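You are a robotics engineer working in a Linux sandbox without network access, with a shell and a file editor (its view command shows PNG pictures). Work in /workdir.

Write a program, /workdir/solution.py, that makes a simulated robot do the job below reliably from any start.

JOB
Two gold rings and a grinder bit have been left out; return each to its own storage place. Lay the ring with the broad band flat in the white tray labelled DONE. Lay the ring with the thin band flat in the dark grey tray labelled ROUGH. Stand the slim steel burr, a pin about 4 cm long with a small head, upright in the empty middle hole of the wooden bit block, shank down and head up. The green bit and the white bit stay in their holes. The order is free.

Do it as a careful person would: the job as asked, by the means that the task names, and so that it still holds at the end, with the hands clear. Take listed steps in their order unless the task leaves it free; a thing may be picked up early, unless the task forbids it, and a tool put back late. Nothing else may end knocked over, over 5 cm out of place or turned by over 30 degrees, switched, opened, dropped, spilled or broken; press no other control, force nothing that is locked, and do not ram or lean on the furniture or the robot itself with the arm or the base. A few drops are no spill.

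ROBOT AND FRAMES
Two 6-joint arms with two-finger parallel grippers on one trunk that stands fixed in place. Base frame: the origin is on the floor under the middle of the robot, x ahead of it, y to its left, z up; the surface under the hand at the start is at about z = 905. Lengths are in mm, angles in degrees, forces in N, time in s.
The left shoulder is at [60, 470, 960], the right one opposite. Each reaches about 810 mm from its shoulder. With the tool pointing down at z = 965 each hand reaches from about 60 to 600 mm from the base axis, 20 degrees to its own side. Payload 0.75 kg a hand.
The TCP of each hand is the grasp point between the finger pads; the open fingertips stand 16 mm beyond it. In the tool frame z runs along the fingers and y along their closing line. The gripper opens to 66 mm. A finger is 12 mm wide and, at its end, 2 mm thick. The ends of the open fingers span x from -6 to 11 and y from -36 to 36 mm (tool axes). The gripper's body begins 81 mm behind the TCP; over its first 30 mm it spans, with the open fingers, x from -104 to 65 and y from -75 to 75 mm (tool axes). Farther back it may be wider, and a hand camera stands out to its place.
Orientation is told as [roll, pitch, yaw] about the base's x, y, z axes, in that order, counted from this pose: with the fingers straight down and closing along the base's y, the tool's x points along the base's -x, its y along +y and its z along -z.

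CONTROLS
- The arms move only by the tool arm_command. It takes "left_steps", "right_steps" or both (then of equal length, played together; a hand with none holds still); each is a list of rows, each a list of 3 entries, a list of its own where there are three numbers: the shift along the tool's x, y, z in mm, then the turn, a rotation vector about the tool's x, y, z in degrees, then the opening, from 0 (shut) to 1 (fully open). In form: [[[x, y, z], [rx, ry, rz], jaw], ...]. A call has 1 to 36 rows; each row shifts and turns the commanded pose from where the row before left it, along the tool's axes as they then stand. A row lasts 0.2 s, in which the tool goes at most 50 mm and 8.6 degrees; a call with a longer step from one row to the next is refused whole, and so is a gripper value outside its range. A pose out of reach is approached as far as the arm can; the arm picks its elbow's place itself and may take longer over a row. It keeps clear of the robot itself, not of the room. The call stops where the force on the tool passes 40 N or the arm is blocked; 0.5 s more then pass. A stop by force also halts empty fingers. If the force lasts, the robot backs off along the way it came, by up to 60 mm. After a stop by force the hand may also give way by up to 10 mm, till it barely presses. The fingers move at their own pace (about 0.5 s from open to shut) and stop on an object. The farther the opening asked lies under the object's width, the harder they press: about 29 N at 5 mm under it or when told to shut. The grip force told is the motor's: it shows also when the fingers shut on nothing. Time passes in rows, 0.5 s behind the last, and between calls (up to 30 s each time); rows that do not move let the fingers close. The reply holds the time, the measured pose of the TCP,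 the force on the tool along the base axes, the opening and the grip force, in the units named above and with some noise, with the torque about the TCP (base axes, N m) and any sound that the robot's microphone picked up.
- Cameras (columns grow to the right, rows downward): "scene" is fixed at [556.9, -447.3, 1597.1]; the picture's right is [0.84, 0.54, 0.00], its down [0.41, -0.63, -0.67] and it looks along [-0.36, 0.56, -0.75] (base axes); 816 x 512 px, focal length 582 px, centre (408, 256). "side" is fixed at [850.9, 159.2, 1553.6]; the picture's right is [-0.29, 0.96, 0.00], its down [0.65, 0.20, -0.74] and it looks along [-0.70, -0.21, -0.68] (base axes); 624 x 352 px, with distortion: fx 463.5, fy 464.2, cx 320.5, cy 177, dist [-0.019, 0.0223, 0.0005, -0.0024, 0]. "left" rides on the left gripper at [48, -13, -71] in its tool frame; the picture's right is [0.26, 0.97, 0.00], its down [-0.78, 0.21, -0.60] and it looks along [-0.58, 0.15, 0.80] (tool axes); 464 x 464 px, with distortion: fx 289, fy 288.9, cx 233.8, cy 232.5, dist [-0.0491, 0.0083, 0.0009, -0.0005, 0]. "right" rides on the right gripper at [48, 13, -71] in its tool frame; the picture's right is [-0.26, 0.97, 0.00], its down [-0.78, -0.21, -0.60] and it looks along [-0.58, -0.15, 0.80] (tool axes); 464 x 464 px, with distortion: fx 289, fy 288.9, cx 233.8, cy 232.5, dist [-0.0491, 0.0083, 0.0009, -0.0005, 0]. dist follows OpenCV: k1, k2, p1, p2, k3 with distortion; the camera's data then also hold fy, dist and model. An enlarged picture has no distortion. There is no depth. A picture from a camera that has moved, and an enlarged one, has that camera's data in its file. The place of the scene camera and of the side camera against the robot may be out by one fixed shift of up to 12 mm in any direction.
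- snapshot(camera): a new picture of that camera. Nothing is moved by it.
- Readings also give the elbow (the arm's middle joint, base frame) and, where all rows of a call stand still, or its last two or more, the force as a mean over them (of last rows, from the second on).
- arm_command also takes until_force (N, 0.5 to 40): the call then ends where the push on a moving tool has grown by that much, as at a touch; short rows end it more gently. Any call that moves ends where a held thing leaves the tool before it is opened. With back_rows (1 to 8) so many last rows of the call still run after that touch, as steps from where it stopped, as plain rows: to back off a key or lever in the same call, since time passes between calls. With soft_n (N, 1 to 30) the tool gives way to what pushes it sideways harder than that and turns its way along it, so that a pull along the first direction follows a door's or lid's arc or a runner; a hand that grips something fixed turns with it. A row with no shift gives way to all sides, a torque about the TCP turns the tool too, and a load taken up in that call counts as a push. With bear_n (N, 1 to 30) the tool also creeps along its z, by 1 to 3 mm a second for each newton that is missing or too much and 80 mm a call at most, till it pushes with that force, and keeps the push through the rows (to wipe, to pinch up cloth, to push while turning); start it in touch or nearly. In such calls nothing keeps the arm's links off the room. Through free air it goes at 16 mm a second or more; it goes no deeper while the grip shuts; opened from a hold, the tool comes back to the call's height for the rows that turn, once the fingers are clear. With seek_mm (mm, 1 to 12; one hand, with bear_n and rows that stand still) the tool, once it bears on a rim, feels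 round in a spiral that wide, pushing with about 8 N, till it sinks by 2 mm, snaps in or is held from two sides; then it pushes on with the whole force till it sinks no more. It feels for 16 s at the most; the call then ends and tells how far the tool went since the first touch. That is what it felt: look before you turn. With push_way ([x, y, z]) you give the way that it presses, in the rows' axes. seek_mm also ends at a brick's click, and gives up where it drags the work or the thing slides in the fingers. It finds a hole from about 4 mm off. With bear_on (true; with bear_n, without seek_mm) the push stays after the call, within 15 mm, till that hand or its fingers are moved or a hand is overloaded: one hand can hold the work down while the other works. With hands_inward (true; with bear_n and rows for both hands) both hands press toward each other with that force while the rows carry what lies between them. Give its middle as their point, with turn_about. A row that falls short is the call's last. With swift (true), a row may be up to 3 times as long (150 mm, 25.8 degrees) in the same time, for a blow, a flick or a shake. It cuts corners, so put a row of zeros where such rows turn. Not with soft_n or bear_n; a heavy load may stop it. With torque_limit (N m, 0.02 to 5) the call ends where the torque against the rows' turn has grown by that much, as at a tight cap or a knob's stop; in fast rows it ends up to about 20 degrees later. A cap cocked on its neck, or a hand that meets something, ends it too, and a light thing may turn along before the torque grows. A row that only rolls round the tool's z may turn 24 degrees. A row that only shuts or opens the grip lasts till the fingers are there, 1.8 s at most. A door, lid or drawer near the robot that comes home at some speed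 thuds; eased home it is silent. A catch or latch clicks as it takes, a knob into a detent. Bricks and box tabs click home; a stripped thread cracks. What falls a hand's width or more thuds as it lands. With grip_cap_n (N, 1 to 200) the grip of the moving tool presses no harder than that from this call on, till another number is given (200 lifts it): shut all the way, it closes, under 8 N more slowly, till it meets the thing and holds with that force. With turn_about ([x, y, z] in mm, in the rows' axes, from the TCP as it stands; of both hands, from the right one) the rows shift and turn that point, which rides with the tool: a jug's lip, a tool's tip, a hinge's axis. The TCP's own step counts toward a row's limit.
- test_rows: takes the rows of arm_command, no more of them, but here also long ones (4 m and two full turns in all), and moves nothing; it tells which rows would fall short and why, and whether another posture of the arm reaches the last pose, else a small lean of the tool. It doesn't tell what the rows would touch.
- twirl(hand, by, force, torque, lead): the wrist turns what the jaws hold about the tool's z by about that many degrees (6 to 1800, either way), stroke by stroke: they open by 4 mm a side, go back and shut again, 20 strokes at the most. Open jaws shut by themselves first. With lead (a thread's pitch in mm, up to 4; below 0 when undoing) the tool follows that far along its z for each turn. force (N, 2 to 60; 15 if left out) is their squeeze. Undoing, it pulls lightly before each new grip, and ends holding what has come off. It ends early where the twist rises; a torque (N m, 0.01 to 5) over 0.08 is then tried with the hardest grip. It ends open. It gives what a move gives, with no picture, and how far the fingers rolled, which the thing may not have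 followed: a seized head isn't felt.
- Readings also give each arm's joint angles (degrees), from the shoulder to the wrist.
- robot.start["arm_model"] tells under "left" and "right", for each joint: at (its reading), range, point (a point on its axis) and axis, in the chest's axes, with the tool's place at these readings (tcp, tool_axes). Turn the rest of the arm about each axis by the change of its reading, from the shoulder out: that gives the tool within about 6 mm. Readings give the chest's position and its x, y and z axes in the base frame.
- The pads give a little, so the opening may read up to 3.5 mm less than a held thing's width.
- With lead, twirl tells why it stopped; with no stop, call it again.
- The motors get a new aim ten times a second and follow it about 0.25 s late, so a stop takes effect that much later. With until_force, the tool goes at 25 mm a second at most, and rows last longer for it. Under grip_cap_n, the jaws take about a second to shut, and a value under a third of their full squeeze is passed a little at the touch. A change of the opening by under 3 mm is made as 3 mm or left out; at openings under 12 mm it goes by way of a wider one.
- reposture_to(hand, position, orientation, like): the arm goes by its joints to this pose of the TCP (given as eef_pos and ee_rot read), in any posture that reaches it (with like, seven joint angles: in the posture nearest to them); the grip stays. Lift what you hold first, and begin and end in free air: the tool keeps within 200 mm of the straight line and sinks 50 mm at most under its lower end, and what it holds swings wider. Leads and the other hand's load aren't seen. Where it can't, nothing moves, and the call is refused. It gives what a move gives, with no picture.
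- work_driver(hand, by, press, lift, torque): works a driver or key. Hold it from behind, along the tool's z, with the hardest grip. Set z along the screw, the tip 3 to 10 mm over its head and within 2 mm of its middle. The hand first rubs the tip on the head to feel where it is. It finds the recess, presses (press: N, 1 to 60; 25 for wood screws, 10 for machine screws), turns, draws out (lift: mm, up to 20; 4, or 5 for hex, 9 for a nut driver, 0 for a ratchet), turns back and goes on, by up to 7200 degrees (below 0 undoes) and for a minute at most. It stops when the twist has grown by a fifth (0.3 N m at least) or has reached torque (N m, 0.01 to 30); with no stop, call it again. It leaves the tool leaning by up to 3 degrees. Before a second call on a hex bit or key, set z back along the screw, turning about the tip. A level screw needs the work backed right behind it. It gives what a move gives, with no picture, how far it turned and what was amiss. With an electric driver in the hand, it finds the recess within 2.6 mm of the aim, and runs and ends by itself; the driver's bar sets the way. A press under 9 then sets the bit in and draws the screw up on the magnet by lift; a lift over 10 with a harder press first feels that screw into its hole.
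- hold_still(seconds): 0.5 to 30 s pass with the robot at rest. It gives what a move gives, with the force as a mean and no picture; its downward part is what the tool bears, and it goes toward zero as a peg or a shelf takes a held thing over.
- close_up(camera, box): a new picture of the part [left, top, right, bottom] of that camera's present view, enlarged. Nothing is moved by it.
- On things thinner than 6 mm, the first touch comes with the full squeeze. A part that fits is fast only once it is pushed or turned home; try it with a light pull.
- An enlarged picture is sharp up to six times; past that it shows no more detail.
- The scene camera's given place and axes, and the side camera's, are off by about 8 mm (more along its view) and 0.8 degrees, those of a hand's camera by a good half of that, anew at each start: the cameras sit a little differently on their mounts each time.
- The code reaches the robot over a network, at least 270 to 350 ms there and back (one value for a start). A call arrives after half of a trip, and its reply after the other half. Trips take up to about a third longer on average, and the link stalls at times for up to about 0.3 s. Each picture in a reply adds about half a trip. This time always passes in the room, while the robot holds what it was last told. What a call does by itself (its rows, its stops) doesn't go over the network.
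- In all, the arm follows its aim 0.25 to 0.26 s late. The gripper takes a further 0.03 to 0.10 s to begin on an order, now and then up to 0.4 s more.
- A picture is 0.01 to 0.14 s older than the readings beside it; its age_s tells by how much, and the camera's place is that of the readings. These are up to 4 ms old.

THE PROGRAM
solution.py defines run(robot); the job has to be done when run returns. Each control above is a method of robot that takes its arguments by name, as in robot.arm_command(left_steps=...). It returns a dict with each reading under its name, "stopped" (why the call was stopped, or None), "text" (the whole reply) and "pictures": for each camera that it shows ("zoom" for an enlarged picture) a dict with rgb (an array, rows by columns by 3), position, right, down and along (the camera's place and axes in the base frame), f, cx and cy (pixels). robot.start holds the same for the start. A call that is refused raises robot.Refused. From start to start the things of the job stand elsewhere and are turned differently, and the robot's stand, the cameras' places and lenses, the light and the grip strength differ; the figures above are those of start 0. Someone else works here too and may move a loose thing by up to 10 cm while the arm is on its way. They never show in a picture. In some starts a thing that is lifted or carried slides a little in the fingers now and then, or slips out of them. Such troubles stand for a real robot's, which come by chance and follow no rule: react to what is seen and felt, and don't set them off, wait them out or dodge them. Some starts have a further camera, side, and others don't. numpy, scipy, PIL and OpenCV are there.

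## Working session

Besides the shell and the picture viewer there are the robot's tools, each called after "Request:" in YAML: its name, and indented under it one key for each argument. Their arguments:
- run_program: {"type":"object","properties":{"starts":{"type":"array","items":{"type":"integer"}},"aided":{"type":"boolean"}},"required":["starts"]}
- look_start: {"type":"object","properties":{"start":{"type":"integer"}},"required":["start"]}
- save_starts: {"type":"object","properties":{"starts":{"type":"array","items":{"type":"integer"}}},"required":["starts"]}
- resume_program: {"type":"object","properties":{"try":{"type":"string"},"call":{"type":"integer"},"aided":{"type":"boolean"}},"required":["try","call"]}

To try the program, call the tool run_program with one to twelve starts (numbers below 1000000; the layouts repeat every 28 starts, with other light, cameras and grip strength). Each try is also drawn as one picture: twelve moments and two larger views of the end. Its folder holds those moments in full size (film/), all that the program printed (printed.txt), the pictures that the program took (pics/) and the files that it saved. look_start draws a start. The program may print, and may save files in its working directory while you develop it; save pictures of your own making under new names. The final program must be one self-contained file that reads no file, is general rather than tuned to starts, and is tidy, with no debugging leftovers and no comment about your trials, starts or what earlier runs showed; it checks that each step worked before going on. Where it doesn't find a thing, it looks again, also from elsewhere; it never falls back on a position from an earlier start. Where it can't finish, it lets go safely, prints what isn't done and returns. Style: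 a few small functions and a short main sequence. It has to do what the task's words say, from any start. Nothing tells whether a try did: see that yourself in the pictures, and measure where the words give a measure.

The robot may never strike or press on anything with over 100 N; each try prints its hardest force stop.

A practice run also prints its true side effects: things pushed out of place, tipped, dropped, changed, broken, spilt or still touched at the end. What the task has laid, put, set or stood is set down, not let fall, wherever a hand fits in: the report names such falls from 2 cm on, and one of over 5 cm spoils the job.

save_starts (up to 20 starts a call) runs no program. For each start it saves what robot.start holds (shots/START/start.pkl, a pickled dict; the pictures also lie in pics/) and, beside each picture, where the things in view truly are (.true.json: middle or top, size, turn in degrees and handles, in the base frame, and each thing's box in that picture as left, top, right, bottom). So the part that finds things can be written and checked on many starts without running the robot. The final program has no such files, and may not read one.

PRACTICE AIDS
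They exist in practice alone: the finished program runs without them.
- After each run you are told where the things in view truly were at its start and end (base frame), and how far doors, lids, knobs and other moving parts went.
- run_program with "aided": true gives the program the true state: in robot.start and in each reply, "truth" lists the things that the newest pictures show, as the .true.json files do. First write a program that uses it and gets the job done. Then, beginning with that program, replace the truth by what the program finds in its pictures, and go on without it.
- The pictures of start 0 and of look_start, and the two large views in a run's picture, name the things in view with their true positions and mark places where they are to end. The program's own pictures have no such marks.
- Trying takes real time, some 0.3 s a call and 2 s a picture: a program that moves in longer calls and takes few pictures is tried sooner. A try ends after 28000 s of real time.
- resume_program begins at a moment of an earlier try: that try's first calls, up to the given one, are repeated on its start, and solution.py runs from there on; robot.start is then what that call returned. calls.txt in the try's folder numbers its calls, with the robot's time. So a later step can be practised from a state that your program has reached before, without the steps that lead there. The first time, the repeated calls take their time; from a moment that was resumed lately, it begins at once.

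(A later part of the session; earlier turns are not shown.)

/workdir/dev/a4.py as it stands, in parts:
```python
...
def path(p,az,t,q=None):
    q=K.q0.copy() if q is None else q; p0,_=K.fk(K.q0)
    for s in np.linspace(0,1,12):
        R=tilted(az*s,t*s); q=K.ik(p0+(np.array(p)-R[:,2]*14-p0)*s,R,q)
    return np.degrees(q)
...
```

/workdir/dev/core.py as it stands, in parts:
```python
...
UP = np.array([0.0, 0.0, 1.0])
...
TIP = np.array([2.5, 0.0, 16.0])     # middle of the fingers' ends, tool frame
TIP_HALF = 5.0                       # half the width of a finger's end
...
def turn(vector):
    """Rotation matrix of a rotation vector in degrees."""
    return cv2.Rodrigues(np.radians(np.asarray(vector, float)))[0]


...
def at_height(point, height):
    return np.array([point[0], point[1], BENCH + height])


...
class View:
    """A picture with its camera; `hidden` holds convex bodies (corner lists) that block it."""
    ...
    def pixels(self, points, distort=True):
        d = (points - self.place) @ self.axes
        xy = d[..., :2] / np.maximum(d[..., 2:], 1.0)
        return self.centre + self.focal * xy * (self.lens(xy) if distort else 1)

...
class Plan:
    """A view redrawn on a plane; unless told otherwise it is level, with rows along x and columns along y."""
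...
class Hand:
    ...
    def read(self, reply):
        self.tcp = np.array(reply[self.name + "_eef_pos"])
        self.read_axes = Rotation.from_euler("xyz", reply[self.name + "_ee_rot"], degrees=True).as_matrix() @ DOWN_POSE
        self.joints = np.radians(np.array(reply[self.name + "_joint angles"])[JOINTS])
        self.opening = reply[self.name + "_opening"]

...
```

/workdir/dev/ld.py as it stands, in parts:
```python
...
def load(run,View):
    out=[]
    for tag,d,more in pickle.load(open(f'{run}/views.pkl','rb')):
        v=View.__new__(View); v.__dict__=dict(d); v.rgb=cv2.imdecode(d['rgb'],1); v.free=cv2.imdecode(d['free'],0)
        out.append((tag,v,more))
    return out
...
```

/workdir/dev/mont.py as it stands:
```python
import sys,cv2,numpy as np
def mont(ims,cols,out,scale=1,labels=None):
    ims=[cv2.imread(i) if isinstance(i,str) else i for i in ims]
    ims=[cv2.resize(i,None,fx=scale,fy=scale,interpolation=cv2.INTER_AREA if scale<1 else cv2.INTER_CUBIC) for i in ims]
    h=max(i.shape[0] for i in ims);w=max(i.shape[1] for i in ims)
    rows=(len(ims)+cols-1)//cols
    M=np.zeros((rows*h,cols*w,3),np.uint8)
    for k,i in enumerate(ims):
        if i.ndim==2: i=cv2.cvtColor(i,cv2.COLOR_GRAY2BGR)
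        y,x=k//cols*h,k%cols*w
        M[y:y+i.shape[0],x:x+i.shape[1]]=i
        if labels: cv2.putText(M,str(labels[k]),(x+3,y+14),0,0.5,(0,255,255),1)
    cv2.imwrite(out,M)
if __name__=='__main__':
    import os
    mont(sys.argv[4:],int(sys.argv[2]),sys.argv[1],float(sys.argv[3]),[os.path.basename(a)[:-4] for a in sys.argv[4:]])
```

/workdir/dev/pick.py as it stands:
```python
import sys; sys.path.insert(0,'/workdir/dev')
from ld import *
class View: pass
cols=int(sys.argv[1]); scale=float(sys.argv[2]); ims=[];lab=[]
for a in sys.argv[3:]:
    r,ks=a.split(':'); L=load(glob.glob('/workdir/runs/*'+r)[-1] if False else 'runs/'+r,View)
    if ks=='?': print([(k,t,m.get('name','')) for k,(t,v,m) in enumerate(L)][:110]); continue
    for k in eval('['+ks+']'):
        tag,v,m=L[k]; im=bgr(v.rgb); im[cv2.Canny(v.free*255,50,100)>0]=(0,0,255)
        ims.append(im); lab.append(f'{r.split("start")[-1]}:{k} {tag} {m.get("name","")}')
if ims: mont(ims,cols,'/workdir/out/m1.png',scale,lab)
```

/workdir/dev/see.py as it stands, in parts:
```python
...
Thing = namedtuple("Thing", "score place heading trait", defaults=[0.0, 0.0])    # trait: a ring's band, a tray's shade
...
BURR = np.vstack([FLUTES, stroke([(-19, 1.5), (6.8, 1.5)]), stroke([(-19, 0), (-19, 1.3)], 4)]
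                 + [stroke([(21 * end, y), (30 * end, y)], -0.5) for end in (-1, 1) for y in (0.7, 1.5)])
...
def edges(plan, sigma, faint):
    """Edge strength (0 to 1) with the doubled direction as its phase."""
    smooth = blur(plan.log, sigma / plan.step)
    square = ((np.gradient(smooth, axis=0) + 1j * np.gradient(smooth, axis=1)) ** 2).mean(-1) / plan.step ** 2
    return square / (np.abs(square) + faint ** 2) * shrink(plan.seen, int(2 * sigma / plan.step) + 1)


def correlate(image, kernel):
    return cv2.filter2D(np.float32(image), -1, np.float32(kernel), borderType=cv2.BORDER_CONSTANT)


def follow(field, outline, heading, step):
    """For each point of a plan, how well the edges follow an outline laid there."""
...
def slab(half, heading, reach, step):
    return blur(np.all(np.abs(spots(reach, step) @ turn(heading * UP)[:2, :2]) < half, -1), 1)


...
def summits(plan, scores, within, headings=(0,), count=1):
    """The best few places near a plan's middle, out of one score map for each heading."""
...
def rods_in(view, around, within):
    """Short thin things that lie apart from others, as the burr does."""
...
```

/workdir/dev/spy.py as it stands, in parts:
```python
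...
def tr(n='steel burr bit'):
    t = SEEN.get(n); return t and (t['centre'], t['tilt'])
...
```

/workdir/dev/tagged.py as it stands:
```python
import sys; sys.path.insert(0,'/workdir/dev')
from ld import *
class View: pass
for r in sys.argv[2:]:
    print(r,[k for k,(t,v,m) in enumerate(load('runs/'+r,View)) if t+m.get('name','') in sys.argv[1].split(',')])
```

```bash
cd /workdir; grep -v 'rods' runs/021_start41/log.txt | sed -n '/JOB the burr/,/SURVEY 2/p' | grep -v 'tray\|ring' | cut -c1-130 | head -150; grep -h 'mount\|bias' runs/021_start41/log.txt runs/021_start45/log.txt
```

```text
JOB the burr does not stand in the block
 find block right 0.41 [ 382.08 -303.97] h143 t-0.05 d[-13. -16.]
 find burr right 0.59 [ 345.91 -102.18] h3 t0.52 d[ 7. -2.]
  reposition [ 345.91 -102.18  905.      2.63    0.  ] [ 320. -140.  905.  -20.    0.]
  sight burr 0.47 [343.16 -98.72] h-1 t0.49 d[4. 1.]
   touch [11.22  8.62  4.84  2.05  1.65 -2.14 -2.04 -2.04]
  sight burr 0.44 [346.13 -98.16] h180 t0.44 d[7. 2.]
TROUBLE the burr is not lying where it was ([339.0, -100.0, 908.0], 87)
 find block right 0.44 [ 381.69 -304.92] h143 t-0.07 d[-13. -17.]
 find burr right 0.65 [ 345.48 -101.91] h4 t0.53 d[ 6. -2.]
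  reposition [ 345.48 -101.91  905.      3.52    0.  ] [ 340. -140.  905.  -20.    0.]
  sight burr 0.46 [345.7 -98.9] h0 t0.47 d[7. 1.]
   touch [ 8.41  8.32  4.93  2.04 -0.95 -1.85 -1.85 -1.85]
  sight burr 0.51 [344.43 -99.49] h-1 t0.03 d[5. 1.]
  miss [0.84 1.07 0.27] [0.   0.   1.85] -1.4006483852863312
  opening 1.4
   touch [14.55 13.35 10.67  7.48  5.58  2.5   1.29 -0.01  0.09  0.1 ]
 find block right 0.42 [ 382.58 -303.98] h143 t-0.07 d[-12. -16.]
 find burr right 0.60 [ 339.96 -144.75] h-20 t0.39 d[ 7. -4.]
  sight burr 0.49 [ 335.74 -141.26] h-21 t0.33 d[ 3. -0.]
   touch [  9.89   6.53   3.38   0.62  -2.01  -5.16  -6.46  -8.79 -10.54 -10.54 -10.58]
  sight burr 0.53 [ 332.38 -144.32] h-21 t0.22 d[-1. -3.]
  miss [0.97 2.2  0.39] [ 0.    0.   10.58] 0.36637086421251297
  opening 1.8
  end [12.09 -0.95 11.98] 0.81
  heading -117.0933575630188 ahead 27.225595643489104 block 142.9066424369812
  hole [ 393.57 -316.55  925.  ] 0.33
TROUBLE the block's empty hole is not in sight ([377.0, -305.0, 982.0], 14)
   touch [ 12.31  10.33   7.67   4.32   2.47   0.04  -2.44  -4.19  -6.27  -8.5  -10.99 -10.97 -11.08]
 find block right 0.43 [ 382.61 -304.6 ] h142 t-0.07 d[-12. -17.]
 find burr right 0.57 [ 336.04 -142.61] h-18 t0.24 d[ 8. -3.]
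  sight burr 0.50 [ 331.21 -139.67] h-24 t0.40 d[3. 0.]
   touch [ 10.14   7.41   5.05   3.19   0.24  -2.91  -5.47  -8.34 -10.99 -10.97 -10.95]
  sight burr 0.52 [ 327.49 -143.94] h-25 t0.41 d[-1. -4.]
  miss [0.78 4.84 0.35] [ 0.    0.   10.95] -0.8508416712284088
   touch [-0.62 -0.7  -0.65]
  sight burr 0.51 [ 324.65 -143.21] h-22 t0.39 d[-3. -3.]
  miss [3.27 1.55 0.38] [ 0.   0.  11.6] 2.4729755222797394
   touch [2.2  0.38 0.28 0.3 ]
  sight burr 0.45 [ 327.95 -144.17] h157 t0.14 d[-0. -4.]
TROUBLE the burr is not lying where it was ([328.0, -140.0, 907.0], 87)
 find block right 0.44 [ 383.69 -303.96] h141 t-0.02 d[-11. -16.]
 find burr right 0.59 [ 336.25 -142.3 ] h-18 t0.27 d[ 8. -2.]
  sight burr 0.50 [ 331.81 -139.53] h-21 t0.34 d[4. 0.]
   touch [ 10.7    8.47   5.21   2.48  -0.17  -1.39  -3.05  -6.8   -9.13 -10.4  -10.4  -10.52]
  sight burr 0.52 [ 328.55 -143.02] h-23 t0.41 d[ 1. -3.]
  miss [0.71 2.49 0.26] [ 0.    0.   10.52] -2.3776290267705917
  opening 3.6
TROUBLE the burr was not gripped ([328.0, -136.0, 907.0], 87)
 find block right 0.44 [ 383.04 -303.93] h141 t-0.06 d[-12. -16.]
 find burr right 0.57 [ 336.17 -138.92] h-21 t0.21 d[ 8. -3.]
  sight burr 0.50 [ 330.42 -135.92] h-27 t0.42 d[2. 0.]
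   touch [  7.91   6.31   3.07   0.02  -3.06  -5.41  -7.79 -10.84 -11.32 -11.42]
  sight burr 0.52 [ 327.06 -140.44] h-28 t0.40 d[-1. -4.]
  miss [1.17 3.63 0.42] [ 0.    0.   11.42] -0.8986459672451019
   touch [ 0.2  -0.59 -0.47 -0.61]
  sight burr 0.50 [ 321.22 -137.69] h-26 t0.76 d[-7. -2.]
  miss [7.47 0.51 0.37] [ 0.    0.   12.03] 2.5728822201490402
   touch [4.98 0.25 0.17 0.17]
  sight burr 0.40 [ 326.82 -140.16] h154 t0.30 d[-1. -4.]
TROUBLE the burr is not lying where it was ([328.0, -136.0, 907.0], 87)
JOB the burr does not stand in the block
 find block right 0.45 [ 383.23 -304.21] h141 t-0.02 d[-12. -16.]
 find burr right 0.59 [ 335.63 -138.42] h-22 t0.23 d[ 8. -2.]
  sight burr 0.50 [ 331.46 -136.15] h-24 t0.33 d[ 3. -0.]
   touch [ 11.06   8.51   6.45   4.1    1.54  -2.41  -3.44  -6.82  -9.59 -11.04 -11.02 -11.06]
  sight burr 0.53 [ 327.94 -139.14] h-26 t0.43 d[-0. -3.]
  miss [2.62 2.82 0.17] [ 0.    0.   11.06] -2.075889140367508
   touch [-0.7  -0.76 -0.81]
  sight burr 0.53 [ 326.69 -139.13] h-26 t0.30 d[-1. -3.]
  miss [2.07 1.39 0.16] [ 0.    0.   11.87] 0.41848012804985046
   touch [ 2.07  0.03  0.05 -0.1 ]
  sight burr 0.52 [ 324.83 -140.2 ] h-26 t0.34 d[-3. -4.]
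  miss [2.01 2.65 0.46] [ 0.    0.   11.97] -0.48087505996227264
   touch [2.39 0.26 0.26 0.22]
  sight burr 0.48 [ 326.89 -140.39] h-27 t0.01 d[-1. -4.]
  miss [0.83 0.3  0.22] [ 0.    0.   11.75] -0.4859541803598404
  opening 1.8
  end [11.45 -0.49 11.09] 0.95
  heading 55.53255367279053 ahead 27.147215457867762 block 140.53255367279053
  hole [ 370.68 -297.67  925.  ] 0.77
  hole [ 365.61 -297.27  925.  ] 0.63
  end [11.67 -0.48 11.28] 0.8
   touch [ 7.48  6.18  4.73  3.84  0.05 -0.47 -1.   -1.21 -1.11]
  triang [ 378.22 -286.09  914.21] touch [ 373.07 -282.4   913.07]
  hole [ 384.31 -285.09  913.07] 0.24
TROUBLE the block's empty hole is not in sight ([385.0, -295.0, 956.0], 3)
   touch [ 14.51  11.85   9.08   8.1    5.14   1.39  -1.74  -2.61  -7.04 -10.46 -10.27 -11.62 -11.71 -11.73]
 find block right 0.43 [ 382.42 -304.93] h142 t-0.07 d[-14. -17.]
 find burr right 0.60 [ 333.61 -140.12] h-24 t0.22 d[ 8. -2.]
  sight burr 0.51 [ 329.83 -138.16] h-27 t0.27 d[ 4. -0.]
   touch [ 13.08   9.92   7.17   4.43   1.58  -0.7   -3.55  -4.63  -7.78 -10.73 -11.21 -11.19]
  sight burr 0.54 [ 325.67 -140.82] h-29 t0.43 d[-0. -3.]
  miss [3.24 3.17 0.22] [ 0.    0.   11.19] -2.2614636719226837
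   touch [-0.86 -0.94 -0.98]
  sight burr 0.55 [ 323.98 -141.8 ] h-29 t0.43 d[-2. -4.]
  miss [2.76 2.96 0.33] [ 0.    0.   12.16] -0.33715324848890305
   touch [1.38 0.44 0.24 0.22]
  sight burr 0.51 [ 324.11 -141.92] h-30 t0.18 d[-2. -4.]
  miss [1.14 0.3  0.03] [ 0.    0.   11.94] -0.4412875324487686
  opening 1.8
  end [12.19 -0.35 11.39] 0.94
  heading 51.774392724037156 ahead 27.104072247964197 block 141.77439272403717
  hole [ 371.14 -295.96  925.  ] 0.78
  hole [ 367.16 -294.41  925.  ] 0.64
  end [12.39 -0.28 11.59] 0.75
   touch [ 5.44  2.44 -0.08 -0.99 -1.33 -1.31]
  triang [ 378.55 -285.78  915.69] touch [ 371.92 -283.3   914.36]
  hole [ 382.51 -277.59  914.36] 0.63
   touch [3.99 1.85 0.43 0.3  0.34]
  peck 0.3 [ 1.01 -0.94  0.33] ([396.0, -290.0, 944.0], 1)
  hole [ 383.82 -276.36  914.53] 0.67
   touch [ 6.19  3.43  1.83  0.27 -0.01  0.28]
  peck 0.9 [ 2.95 -0.59  0.26] ([398.0, -288.0, 944.0], 2)
  hole [ 384.32 -275.53  914.66] 0.63
  end [12.4  -0.25 11.61] 1.02
   touch [ 6.76  4.29  3.09  1.14 -0.03 -0.14  0.06]
  peck -0.3 [ 1.97 -0.73  0.05] ([398.0, -288.0, 944.0], 2)
  hole [ 384.86 -275.04  914.68] 0.63
  end [12.43 -0.29 11.62] 1.04
   touch [ 3.75  2.96 -0.86 -1.75 -3.97 -7.19]
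  peck 0.3 [-0.67  0.18 -7.21] ([396.0, -288.0, 937.0], 3)
  in [-0.56 -0.41 -7.21] ([396.0, -288.0, 937.0], 3)
 find block right 0.42 [ 382.75 -305.56] h141 t0.42 d[-13. -18.]
 find burr right NONE ([398.0, -288.0, 934.0], 8)
SURVEY 2
mount [-4.68  5.22  1.28]
bias [-0.85 -0.03 -0.99 -1.64] [107, 108, 9, 66, 10, 67]
mount [-1.51  5.55  2.79]
bias [ 3.68  4.39 -5.44  5.99] [63, 72, 0, 46, 0, 75]
mount [-2.53 -0.71 -3.86]
bias [-0.61  0.59 -0.27  0.46] [101, 79, 1, 79, 16, 55]
mount [-0.02 -4.56  4.47]
bias [1.5  4.16 1.47 9.47] [102, 113, 0, 94, 2, 94]
```

```bash
cd /workdir; python3 dev/pick.py 4 0.8 021_start45:33,34,36,41,71,74 021_start41:30,91,44,73,34,50
```

```text
(no output)
```

View /workdir/out/m1.png

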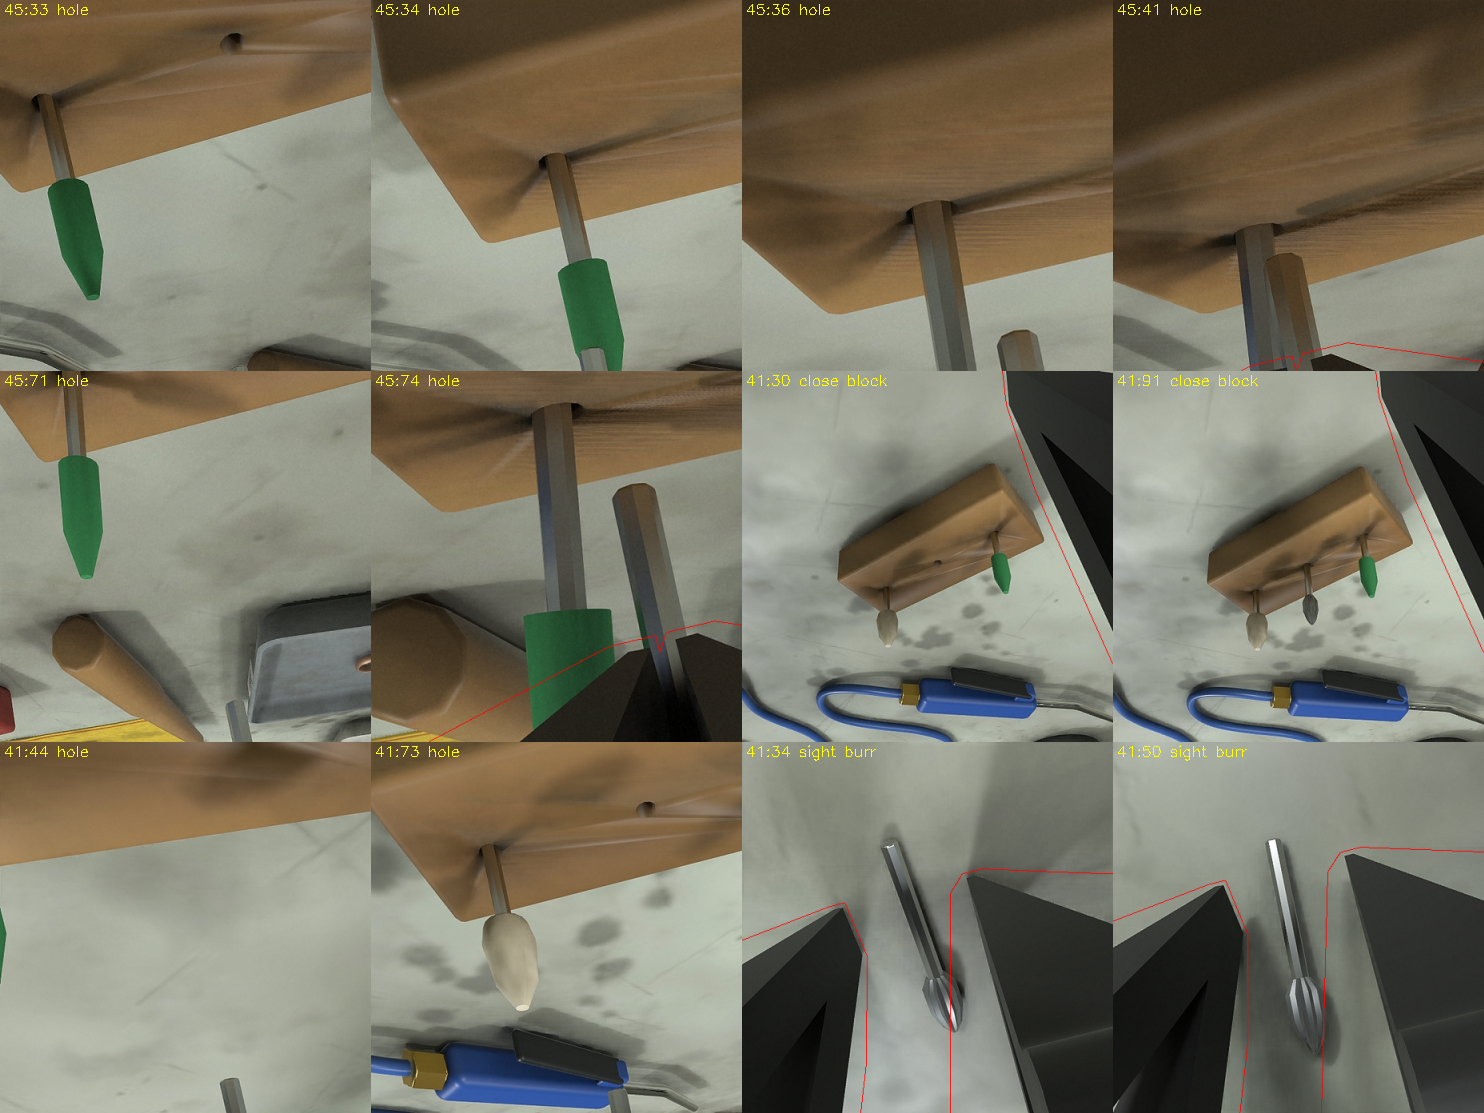

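```bash
cd /workdir; sed -n '/SURVEY 2/,$p' runs/021_start41/log.txt | grep -v 'rods' | cut -c1-150 | head -12; grep -v 'rods\|touch' runs/021_start46/log.txt | sed -n '/JOB the burr/,/ in /p' | cut -c1-120 | head -26; python3 dev/tagged.py closeburr 021_start41; python3 dev/pick.py 4 0.8 021_start41:103,104,105,106,108 021_start46:35,36,39
```

```text
SURVEY 2
 leads burr [(0.73, 362.0, -3.0), (0.72, 386.0, -255.0), (0.72, 242.0, 112.0), (0.67, 519.0, 135.0), (0.65, 522.0, 256.0)]
 find burr right NONE ([398.0, -288.0, 934.0], 8)
 find burr right NONE ([398.0, -288.0, 934.0], 8)
 find burr left NONE ([398.0, -288.0, 934.0], 8)
 find burr left 0.36 [511.11 135.15] h90 t0.26 d[113. 423.] OFF
TROUBLE no way was found to lay the burr within reach ([398.0, -288.0, 934.0], 8)
 find block right 0.41 [ 382.67 -306.29] h141 t0.41 d[-13. -18.]
 find burr left 0.38 [511.39 135.26] h90 t0.17 d[113. 423.] OFF
TROUBLE no way was found to lay the burr within reach ([398.0, -288.0, 934.0], 8)
 find block right 0.42 [ 383.12 -306.09] h141 t0.37 d[-13. -18.]
 find burr left 0.38 [511.43 135.33] h90 t0.13 d[113. 423.] OFF
JOB the burr does not stand in the block
 find block right 0.53 [ 410.18 -238.69] h122 t0.01 d[-2.  1.]
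 find burr right 0.53 [336.76 -43.6 ] h4 t0.56 d[-2.  6.]
  reposition [336.76 -43.6  905.     4.36   0.  ] [340. -80. 905. -20.   0.]
  sight burr 0.43 [335.34 -42.67] h2 t0.58 d[-4.  7.]
  sight burr 0.53 [337. -44.] h-0 t0.24 d[-2.  6.]
  miss [3.26 1.88 0.3 ] [0.   0.   0.36] -2.867971569299698
  sight burr 0.54 [336.91 -44.07] h-0 t0.35 d[-2.  6.]
  miss [1.51 1.02 0.05] [0.   0.   0.48] 0.17699772119522095
  opening 1.9
 find block right 0.53 [ 409.87 -238.51] h122 t0.01 d[-2.  1.]
 find burr right 0.53 [337.07 -81.85] h-20 t0.50 d[-5.  4.]
  sight burr 0.36 [340.82 -83.91] h-21 t0.81 d[-1.  2.]
TROUBLE the burr is not lying where it was ([342.0, -86.0, 907.0], 87)
 find block right 0.54 [ 410.07 -239.03] h123 t0.01 d[-2.  1.]
 find burr right 0.51 [337.36 -81.82] h-20 t0.53 d[-5.  4.]
  sight burr 0.35 [341.11 -84.11] h-20 t0.79 d[-1.  2.]
TROUBLE the burr is not lying where it was ([342.0, -86.0, 907.0], 87)
 find block right 0.53 [ 409.95 -239.05] h122 t0.01 d[-2.  1.]
 find burr right 0.55 [340.34 -80.69] h-18 t0.52 d[-2.  5.]
  sight burr 0.39 [340.86 -83.29] h-21 t0.82 d[-1.  3.]
  sight burr 0.43 [339.53 -83.56] h-24 t0.91 d[-2.  2.]
  miss [0.98 0.99 0.11] [0.   0.   5.89] -2.858387779444456
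  opening 1.5
  end [10.97 -0.32 11.03] 0.82
  heading 17.494683861732497 ahead 33.4268020963445 block 122.49468386173248
021_start41 [15, 31, 36, 40, 46, 52, 56, 66, 78, 92, 103, 104, 105, 106, 108, 110, 112]
```

View /workdir/out/m1.png

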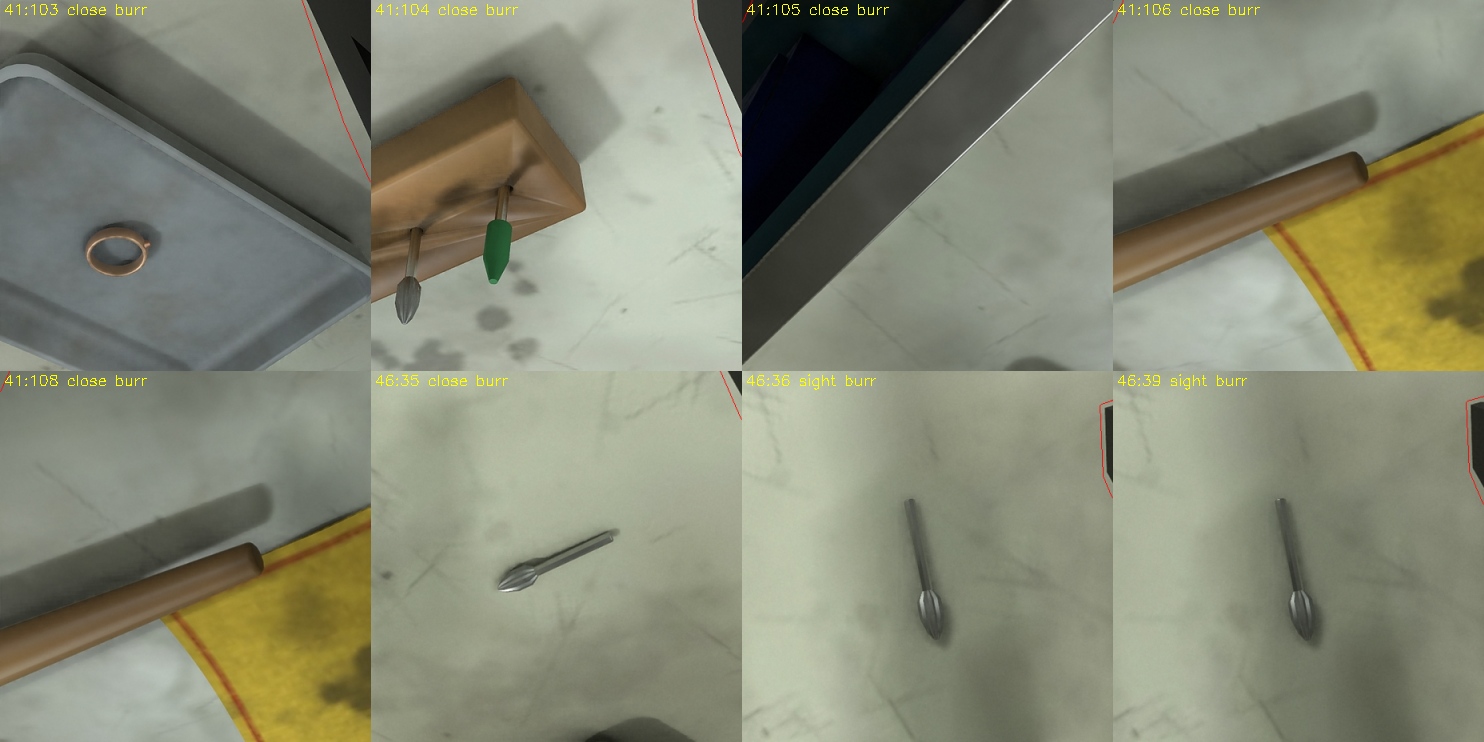

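```bash
cd /workdir; cat > dev/g1.py <<'E'
# collect burr test views
import sys; sys.path.insert(0,'/workdir/dev')
from ld import *
G={'say':lambda *a:0}; exec(open('dev/core.py').read()+open('dev/see.py').read(),G); globals().update(G)
T=[];F=[]
for r in sorted(glob.glob('runs/017_*')+glob.glob('runs/02[01]_*')):
    try: L=load(r,View)
    except Exception as ex: continue
    n=0
    for k,(t,v,m) in enumerate(L):
        if 'guess' not in m: continue
        g=m['guess']; place=np.array(g[1]) if isinstance(g,tuple) else g; b=m['truth'].get('steel burr bit')
        lying=b and b['centre'][2]<910
        if m.get('name')=='burr' and lying and np.linalg.norm((place-b['centre'])[:2])<28:
            n+=1
            if n<16: T.append((r[5:]+f':{k}',t,v.__dict__,place,g[2] if isinstance(g,tuple) else None,v.tcp[2]-905))
        elif t=='close' and len([f for f in F if f[0].startswith(r[5:])])<9 or (m.get('name')=='burr' and t=='close'):
            F.append((r[5:]+f':{k}',t,v.__dict__,place,b and b['centre']))
pickle.dump((T,F),open('out/burrset.pkl','wb')); print(len(T),len(F), [t[4] for t in T[:5]])
E
python3 dev/g1.py
```

```text
236 186 [0.0, 0.0, np.float64(0.8401011228561401), np.float64(1.4006808400154114), np.float64(0.8328495472669601)]
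```

```bash
cd /workdir; cat > dev/g2.py <<'E'
import sys,time; sys.path.insert(0,'/workdir/dev')
from ld import *
G={'say':lambda *a:0}; exec(open('dev/core.py').read()+open('dev/see.py').read(),G); globals().update(G)
T,F=pickle.load(open('out/burrset.pkl','rb'))
def V(d): v=View.__new__(View); v.__dict__=dict(d); return v
RT=[(n,t,[r for r in rods_in(V(d),p,30)][:1]) for n,t,d,p,h,z in T if t=='close']
print('true rods',np.sort([r[0].score if r else 0 for n,t,r in RT]).round(2))
RF=[]
for n,t,d,p,b in F:
    for r in rods_in(V(d),p,70):
        if b is None or b[2]>910 or np.linalg.norm((r.place-b)[:2])>30: RF.append((n,d,r))
print('false rods',len(RF),np.sort([r.score for n,d,r in RF])[::-1][:40].round(2))
pickle.dump(([(n,tuple(r[0])) for n,t,r in RT if r],[(n,d,tuple(r)) for n,d,r in RF]),open('out/rods.pkl','wb'))
E
python3 dev/g2.py
```

```text
true rods [0.68 0.7  0.7  0.7  0.71 0.71 0.72 0.72 0.72 0.72 0.73 0.74 0.74 0.74 0.74 0.74 0.74 0.74 0.75 0.75 0.75 0.75 0.75 0.75 0.75 0.76 0.76 0.76 0.76 0.76 0.76 0.76 0.77 0.77 0.77 0.77 0.78 0.78 0.78
 0.78 0.78 0.78 0.79 0.79 0.79 0.8  0.8  0.8  0.8  0.8  0.8  0.8  0.81 0.81 0.81 0.81 0.81 0.81 0.81 0.82 0.82 0.83]
false rods 252 [0.75 0.74 0.74 0.73 0.73 0.7  0.7  0.69 0.69 0.67 0.67 0.67 0.67 0.66 0.66 0.66 0.65 0.65 0.65 0.65 0.65 0.65 0.64 0.64 0.64 0.64 0.64 0.64 0.63 0.63 0.63 0.63 0.63 0.63 0.63 0.63 0.62 0.62 0.62
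 0.62]
```

```bash
cd /workdir; cat > dev/g3.py <<'E'
import sys,time; sys.path.insert(0,'/workdir/dev')
from ld import *
G={'say':lambda *a:0}; exec(open('dev/core.py').read()+open('dev/see.py').read(),G); globals().update(G)
T,F=pickle.load(open('out/burrset.pkl','rb')); RT,RF=pickle.load(open('out/rods.pkl','rb')); RT=dict(RT)
def V(d): v=View.__new__(View); v.__dict__=dict(d); return v
def fit(view,place,heading,within,sigma,faint,w,scales=(0.92,1,1.08)):
    plan=Plan(view,at_height(place,2.4),within+28,0.25); field=edges(plan,sigma,faint); best=[]
    hs=heading+np.arange(-12,13,3)
    def sur(h):
        k=slab((27,8),h,29,plan.step)-slab((22,4.5),h,29,plan.step); return correlate(np.abs(field),k/k.sum())
    S=[w*sur(h) for h in hs[[1,4,7]]] if w else [0]*3
    for s in scales:
        best.append((summits(plan,[follow(field,BURR,h,plan.step/s)-S[i//3] for i,h in enumerate(hs)],within,hs)[0],s))
    return max(best,key=lambda b:b[0].score)
RF=sorted(RF,key=lambda f:-f[2][0])[:60]
for sigma,faint,w in eval(sys.argv[1]):
    t0=time.time(); tr=[];rev=[]
    for n,t,d,p,h,z in T:
        if t=='close' and n in RT:
            r=Thing(*RT[n]); a=[fit(V(d),r.place,r.heading+o,6,sigma,faint,w)[0].score for o in (0,180)]; tr.append(max(a)); rev.append(max(a)-min(a))
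    hi=[fit(V(d),p,h,20,sigma,faint,w)[0].score for n,t,d,p,h,z in T if t=='sight' and z>60]
    fa=[max(fit(V(d),r[1],r[2]+o,6,sigma,faint,w)[0].score for o in (0,180)) for n,d,r in RF]
    print((sigma,faint,w),'true',np.sort(tr)[:5],np.median(tr).round(2),'high',np.sort(hi)[:4],'false',np.sort(fa)[::-1][:5],'dir',np.sort(rev)[:4],round(time.time()-t0),flush=True)
E
(python3 dev/g3.py "[(.25,.2,0),(.25,.1,1),(.25,.05,1)]" & python3 dev/g3.py "[(.25,.2,1),(.35,.06,1),(.25,.1,2)]"; wait)
```

```text
(0.25, 0.2, 0) true [0.39 0.4  0.45 0.5  0.5 ] 0.57 high [0.37 0.39 0.39 0.4 ] false [0.45 0.45 0.44 0.44 0.44] dir [0.01 0.01 0.01 0.01] 138
(0.25, 0.2, 1) true [0.33 0.34 0.39 0.41 0.45] 0.52 high [0.34 0.35 0.37 0.37] false [0.42 0.39 0.38 0.36 0.35] dir [0.   0.01 0.01 0.01] 152
(0.25, 0.1, 1) true [0.42 0.43 0.47 0.47 0.49] 0.58 high [0.43 0.45 0.47 0.47] false [0.5  0.45 0.42 0.38 0.37] dir [0.01 0.01 0.01 0.01] 161
(0.35, 0.06, 1) true [0.45 0.46 0.48 0.49 0.49] 0.56 high [0.42 0.44 0.46 0.48] false [0.55 0.47 0.42 0.39 0.38] dir [0. 0. 0. 0.] 152
(0.25, 0.05, 1) true [0.4  0.41 0.42 0.44 0.44] 0.54 high [0.38 0.43 0.45 0.45] false [0.48 0.41 0.38 0.37 0.35] dir [0.   0.   0.   0.01] 143
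(0.25, 0.1, 2) true [0.29 0.31 0.32 0.32 0.34] 0.49 high [0.3  0.31 0.35 0.39] false [0.43 0.34 0.3  0.28 0.26] dir [0.   0.   0.   0.01] 158
```

```bash
cd /workdir; cat > dev/g4.py <<'E'
exec(open('dev/g3.py').read().split('RF=sorted')[0])
RF=sorted(RF,key=lambda f:-f[2][0])[:90]
res=[]
for n,d,r in RF:
    b=max((fit(V(d),r[1],r[2]+o,6,.25,.1,1,(1,))[0] for o in (0,180)),key=lambda b:b.score); res.append((b.score,n,d,b,r[0]))
res.sort(key=lambda x:-x[0]); ims=[];lab=[]
for s,n,d,b,rs in res[:12]:
    p=Plan(V(d),b.place,35,0.2,turn(b.heading*UP).T[:2]); ims.append(bgr(p.rgb)); lab.append(f'{n} {s:.2f} r{rs:.2f}')
res=[]
for n,t,d,p,h,z in T:
    if t=='close' and n in RT:
        r=Thing(*RT[n]); b=max((fit(V(d),r.place,r.heading+o,6,.25,.1,1,(1,))[0] for o in (0,180)),key=lambda b:b.score); res.append((b.score,n,d,b,r.score))
res.sort(key=lambda x:x[0])
for s,n,d,b,rs in res[:6]:
    p=Plan(V(d),b.place,35,0.2,turn(b.heading*UP).T[:2]); ims.append(bgr(p.rgb)); lab.append(f'T{n} {s:.2f} r{rs:.2f}')
mont(ims,6,'out/m1.png',0.75,lab)
E
python3 dev/g4.py
```

```text
(no output)
```

View /workdir/out/m1.png

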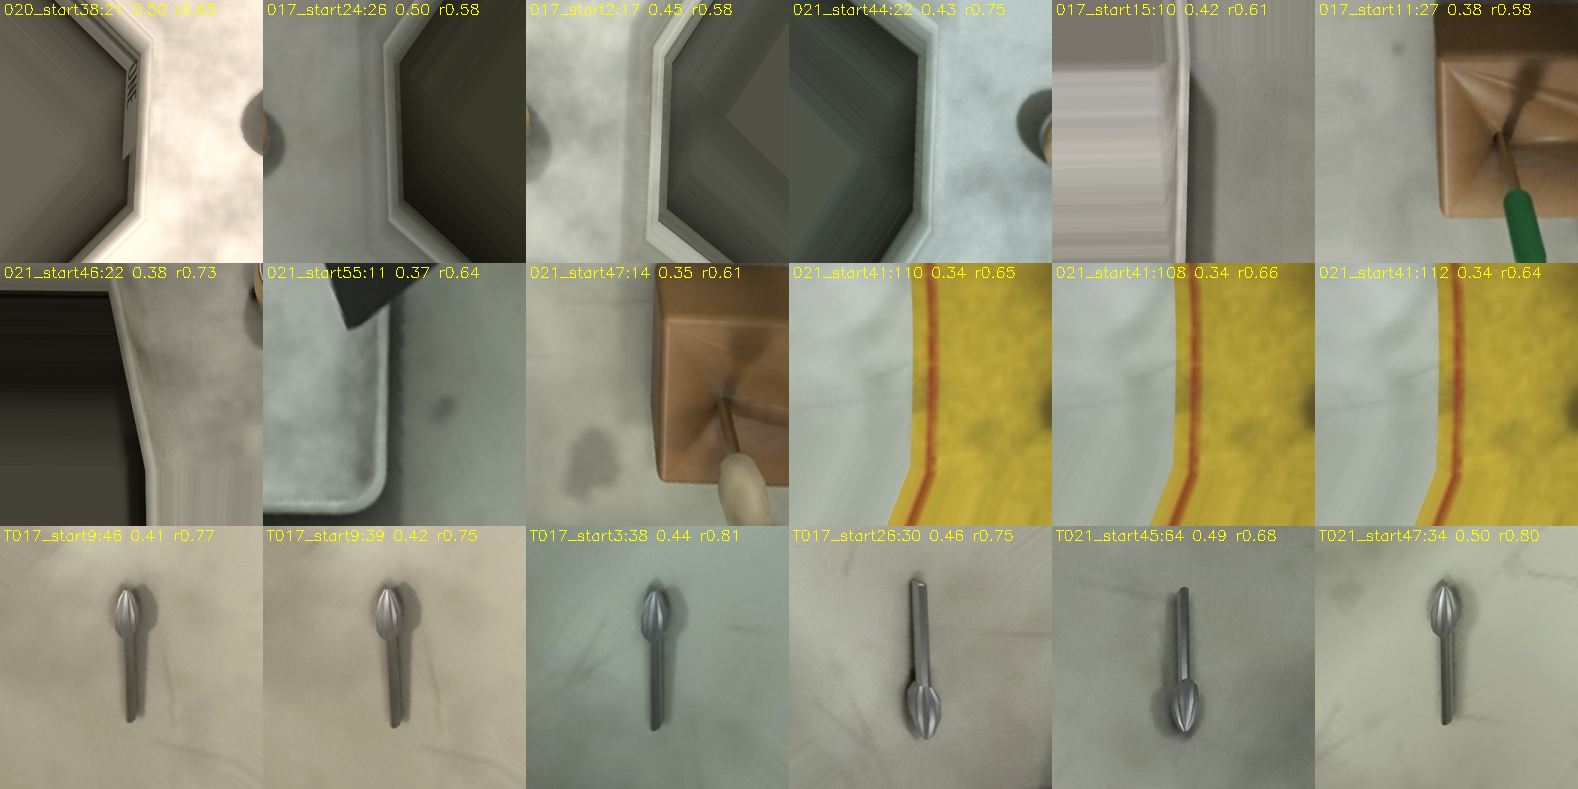

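```bash
cd /workdir; cat > dev/g5.py <<'E'
exec(open('dev/g3.py').read().split('RF=sorted')[0])
def fing(opening, side, margin=0.6):
    return np.array([[x * (half + margin), side * (opening / 2 + y), z]
                     for half, inner, outer, z in ((TIP_HALF, 0, 2, margin), (12, 0, 9, -20), (27, 6, 24, -62))
                     for x in (-1, 1) for y in (inner - margin, outer + margin)])
ims=[];lab=[]
for r,ks in (('021_start41',(34,48,49,50,58,59,60)),('021_start45',(68,69)),('021_start50',(37,38,39))):
    L=load('runs/'+r,View)
    for k in ks:
        t,v,m=L[k]
        if t!='sight': continue
        pic=dict(rgb=v.rgb,f=v.focal[0],fy=v.focal[1],cx=v.centre[0],cy=v.centre[1],dist=[v.k1,v.k2])
        w=View(pic,v.place,v.axes,[v.tcp+(TIP+fing(22,s))@v.tool.T for s in (-1,1)])
        g=Thing(*m['guess']); im=bgr(v.rgb); im[cv2.Canny(w.free*255,50,100)>0]=(0,0,255)
        for faint,col,vv in ((.2,(255,0,0),v),(.1,(0,255,0),w)):
            b,s=fit(vv,g.place,g.heading,10,.25,faint,0,(1,))
            for a,c,wt in BURR:
                if wt.real>0.9:
                    P=[b.place+np.r_[(z*np.exp(1j*np.radians(b.heading))).real,(z*np.exp(1j*np.radians(b.heading))).imag,0] for z in (a,c)]
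                    p=(v.pixels(np.array(P))*8).astype(int); cv2.line(im,tuple(p[0]),tuple(p[1]),col,1,cv2.LINE_AA,3)
        ims.append(im); lab.append(f'{r[4:]}:{k} {b.score:.2f}')
mont(ims,4,'out/m1.png',0.85,lab)
E
python3 dev/g5.py
```

```text
(no output)
```

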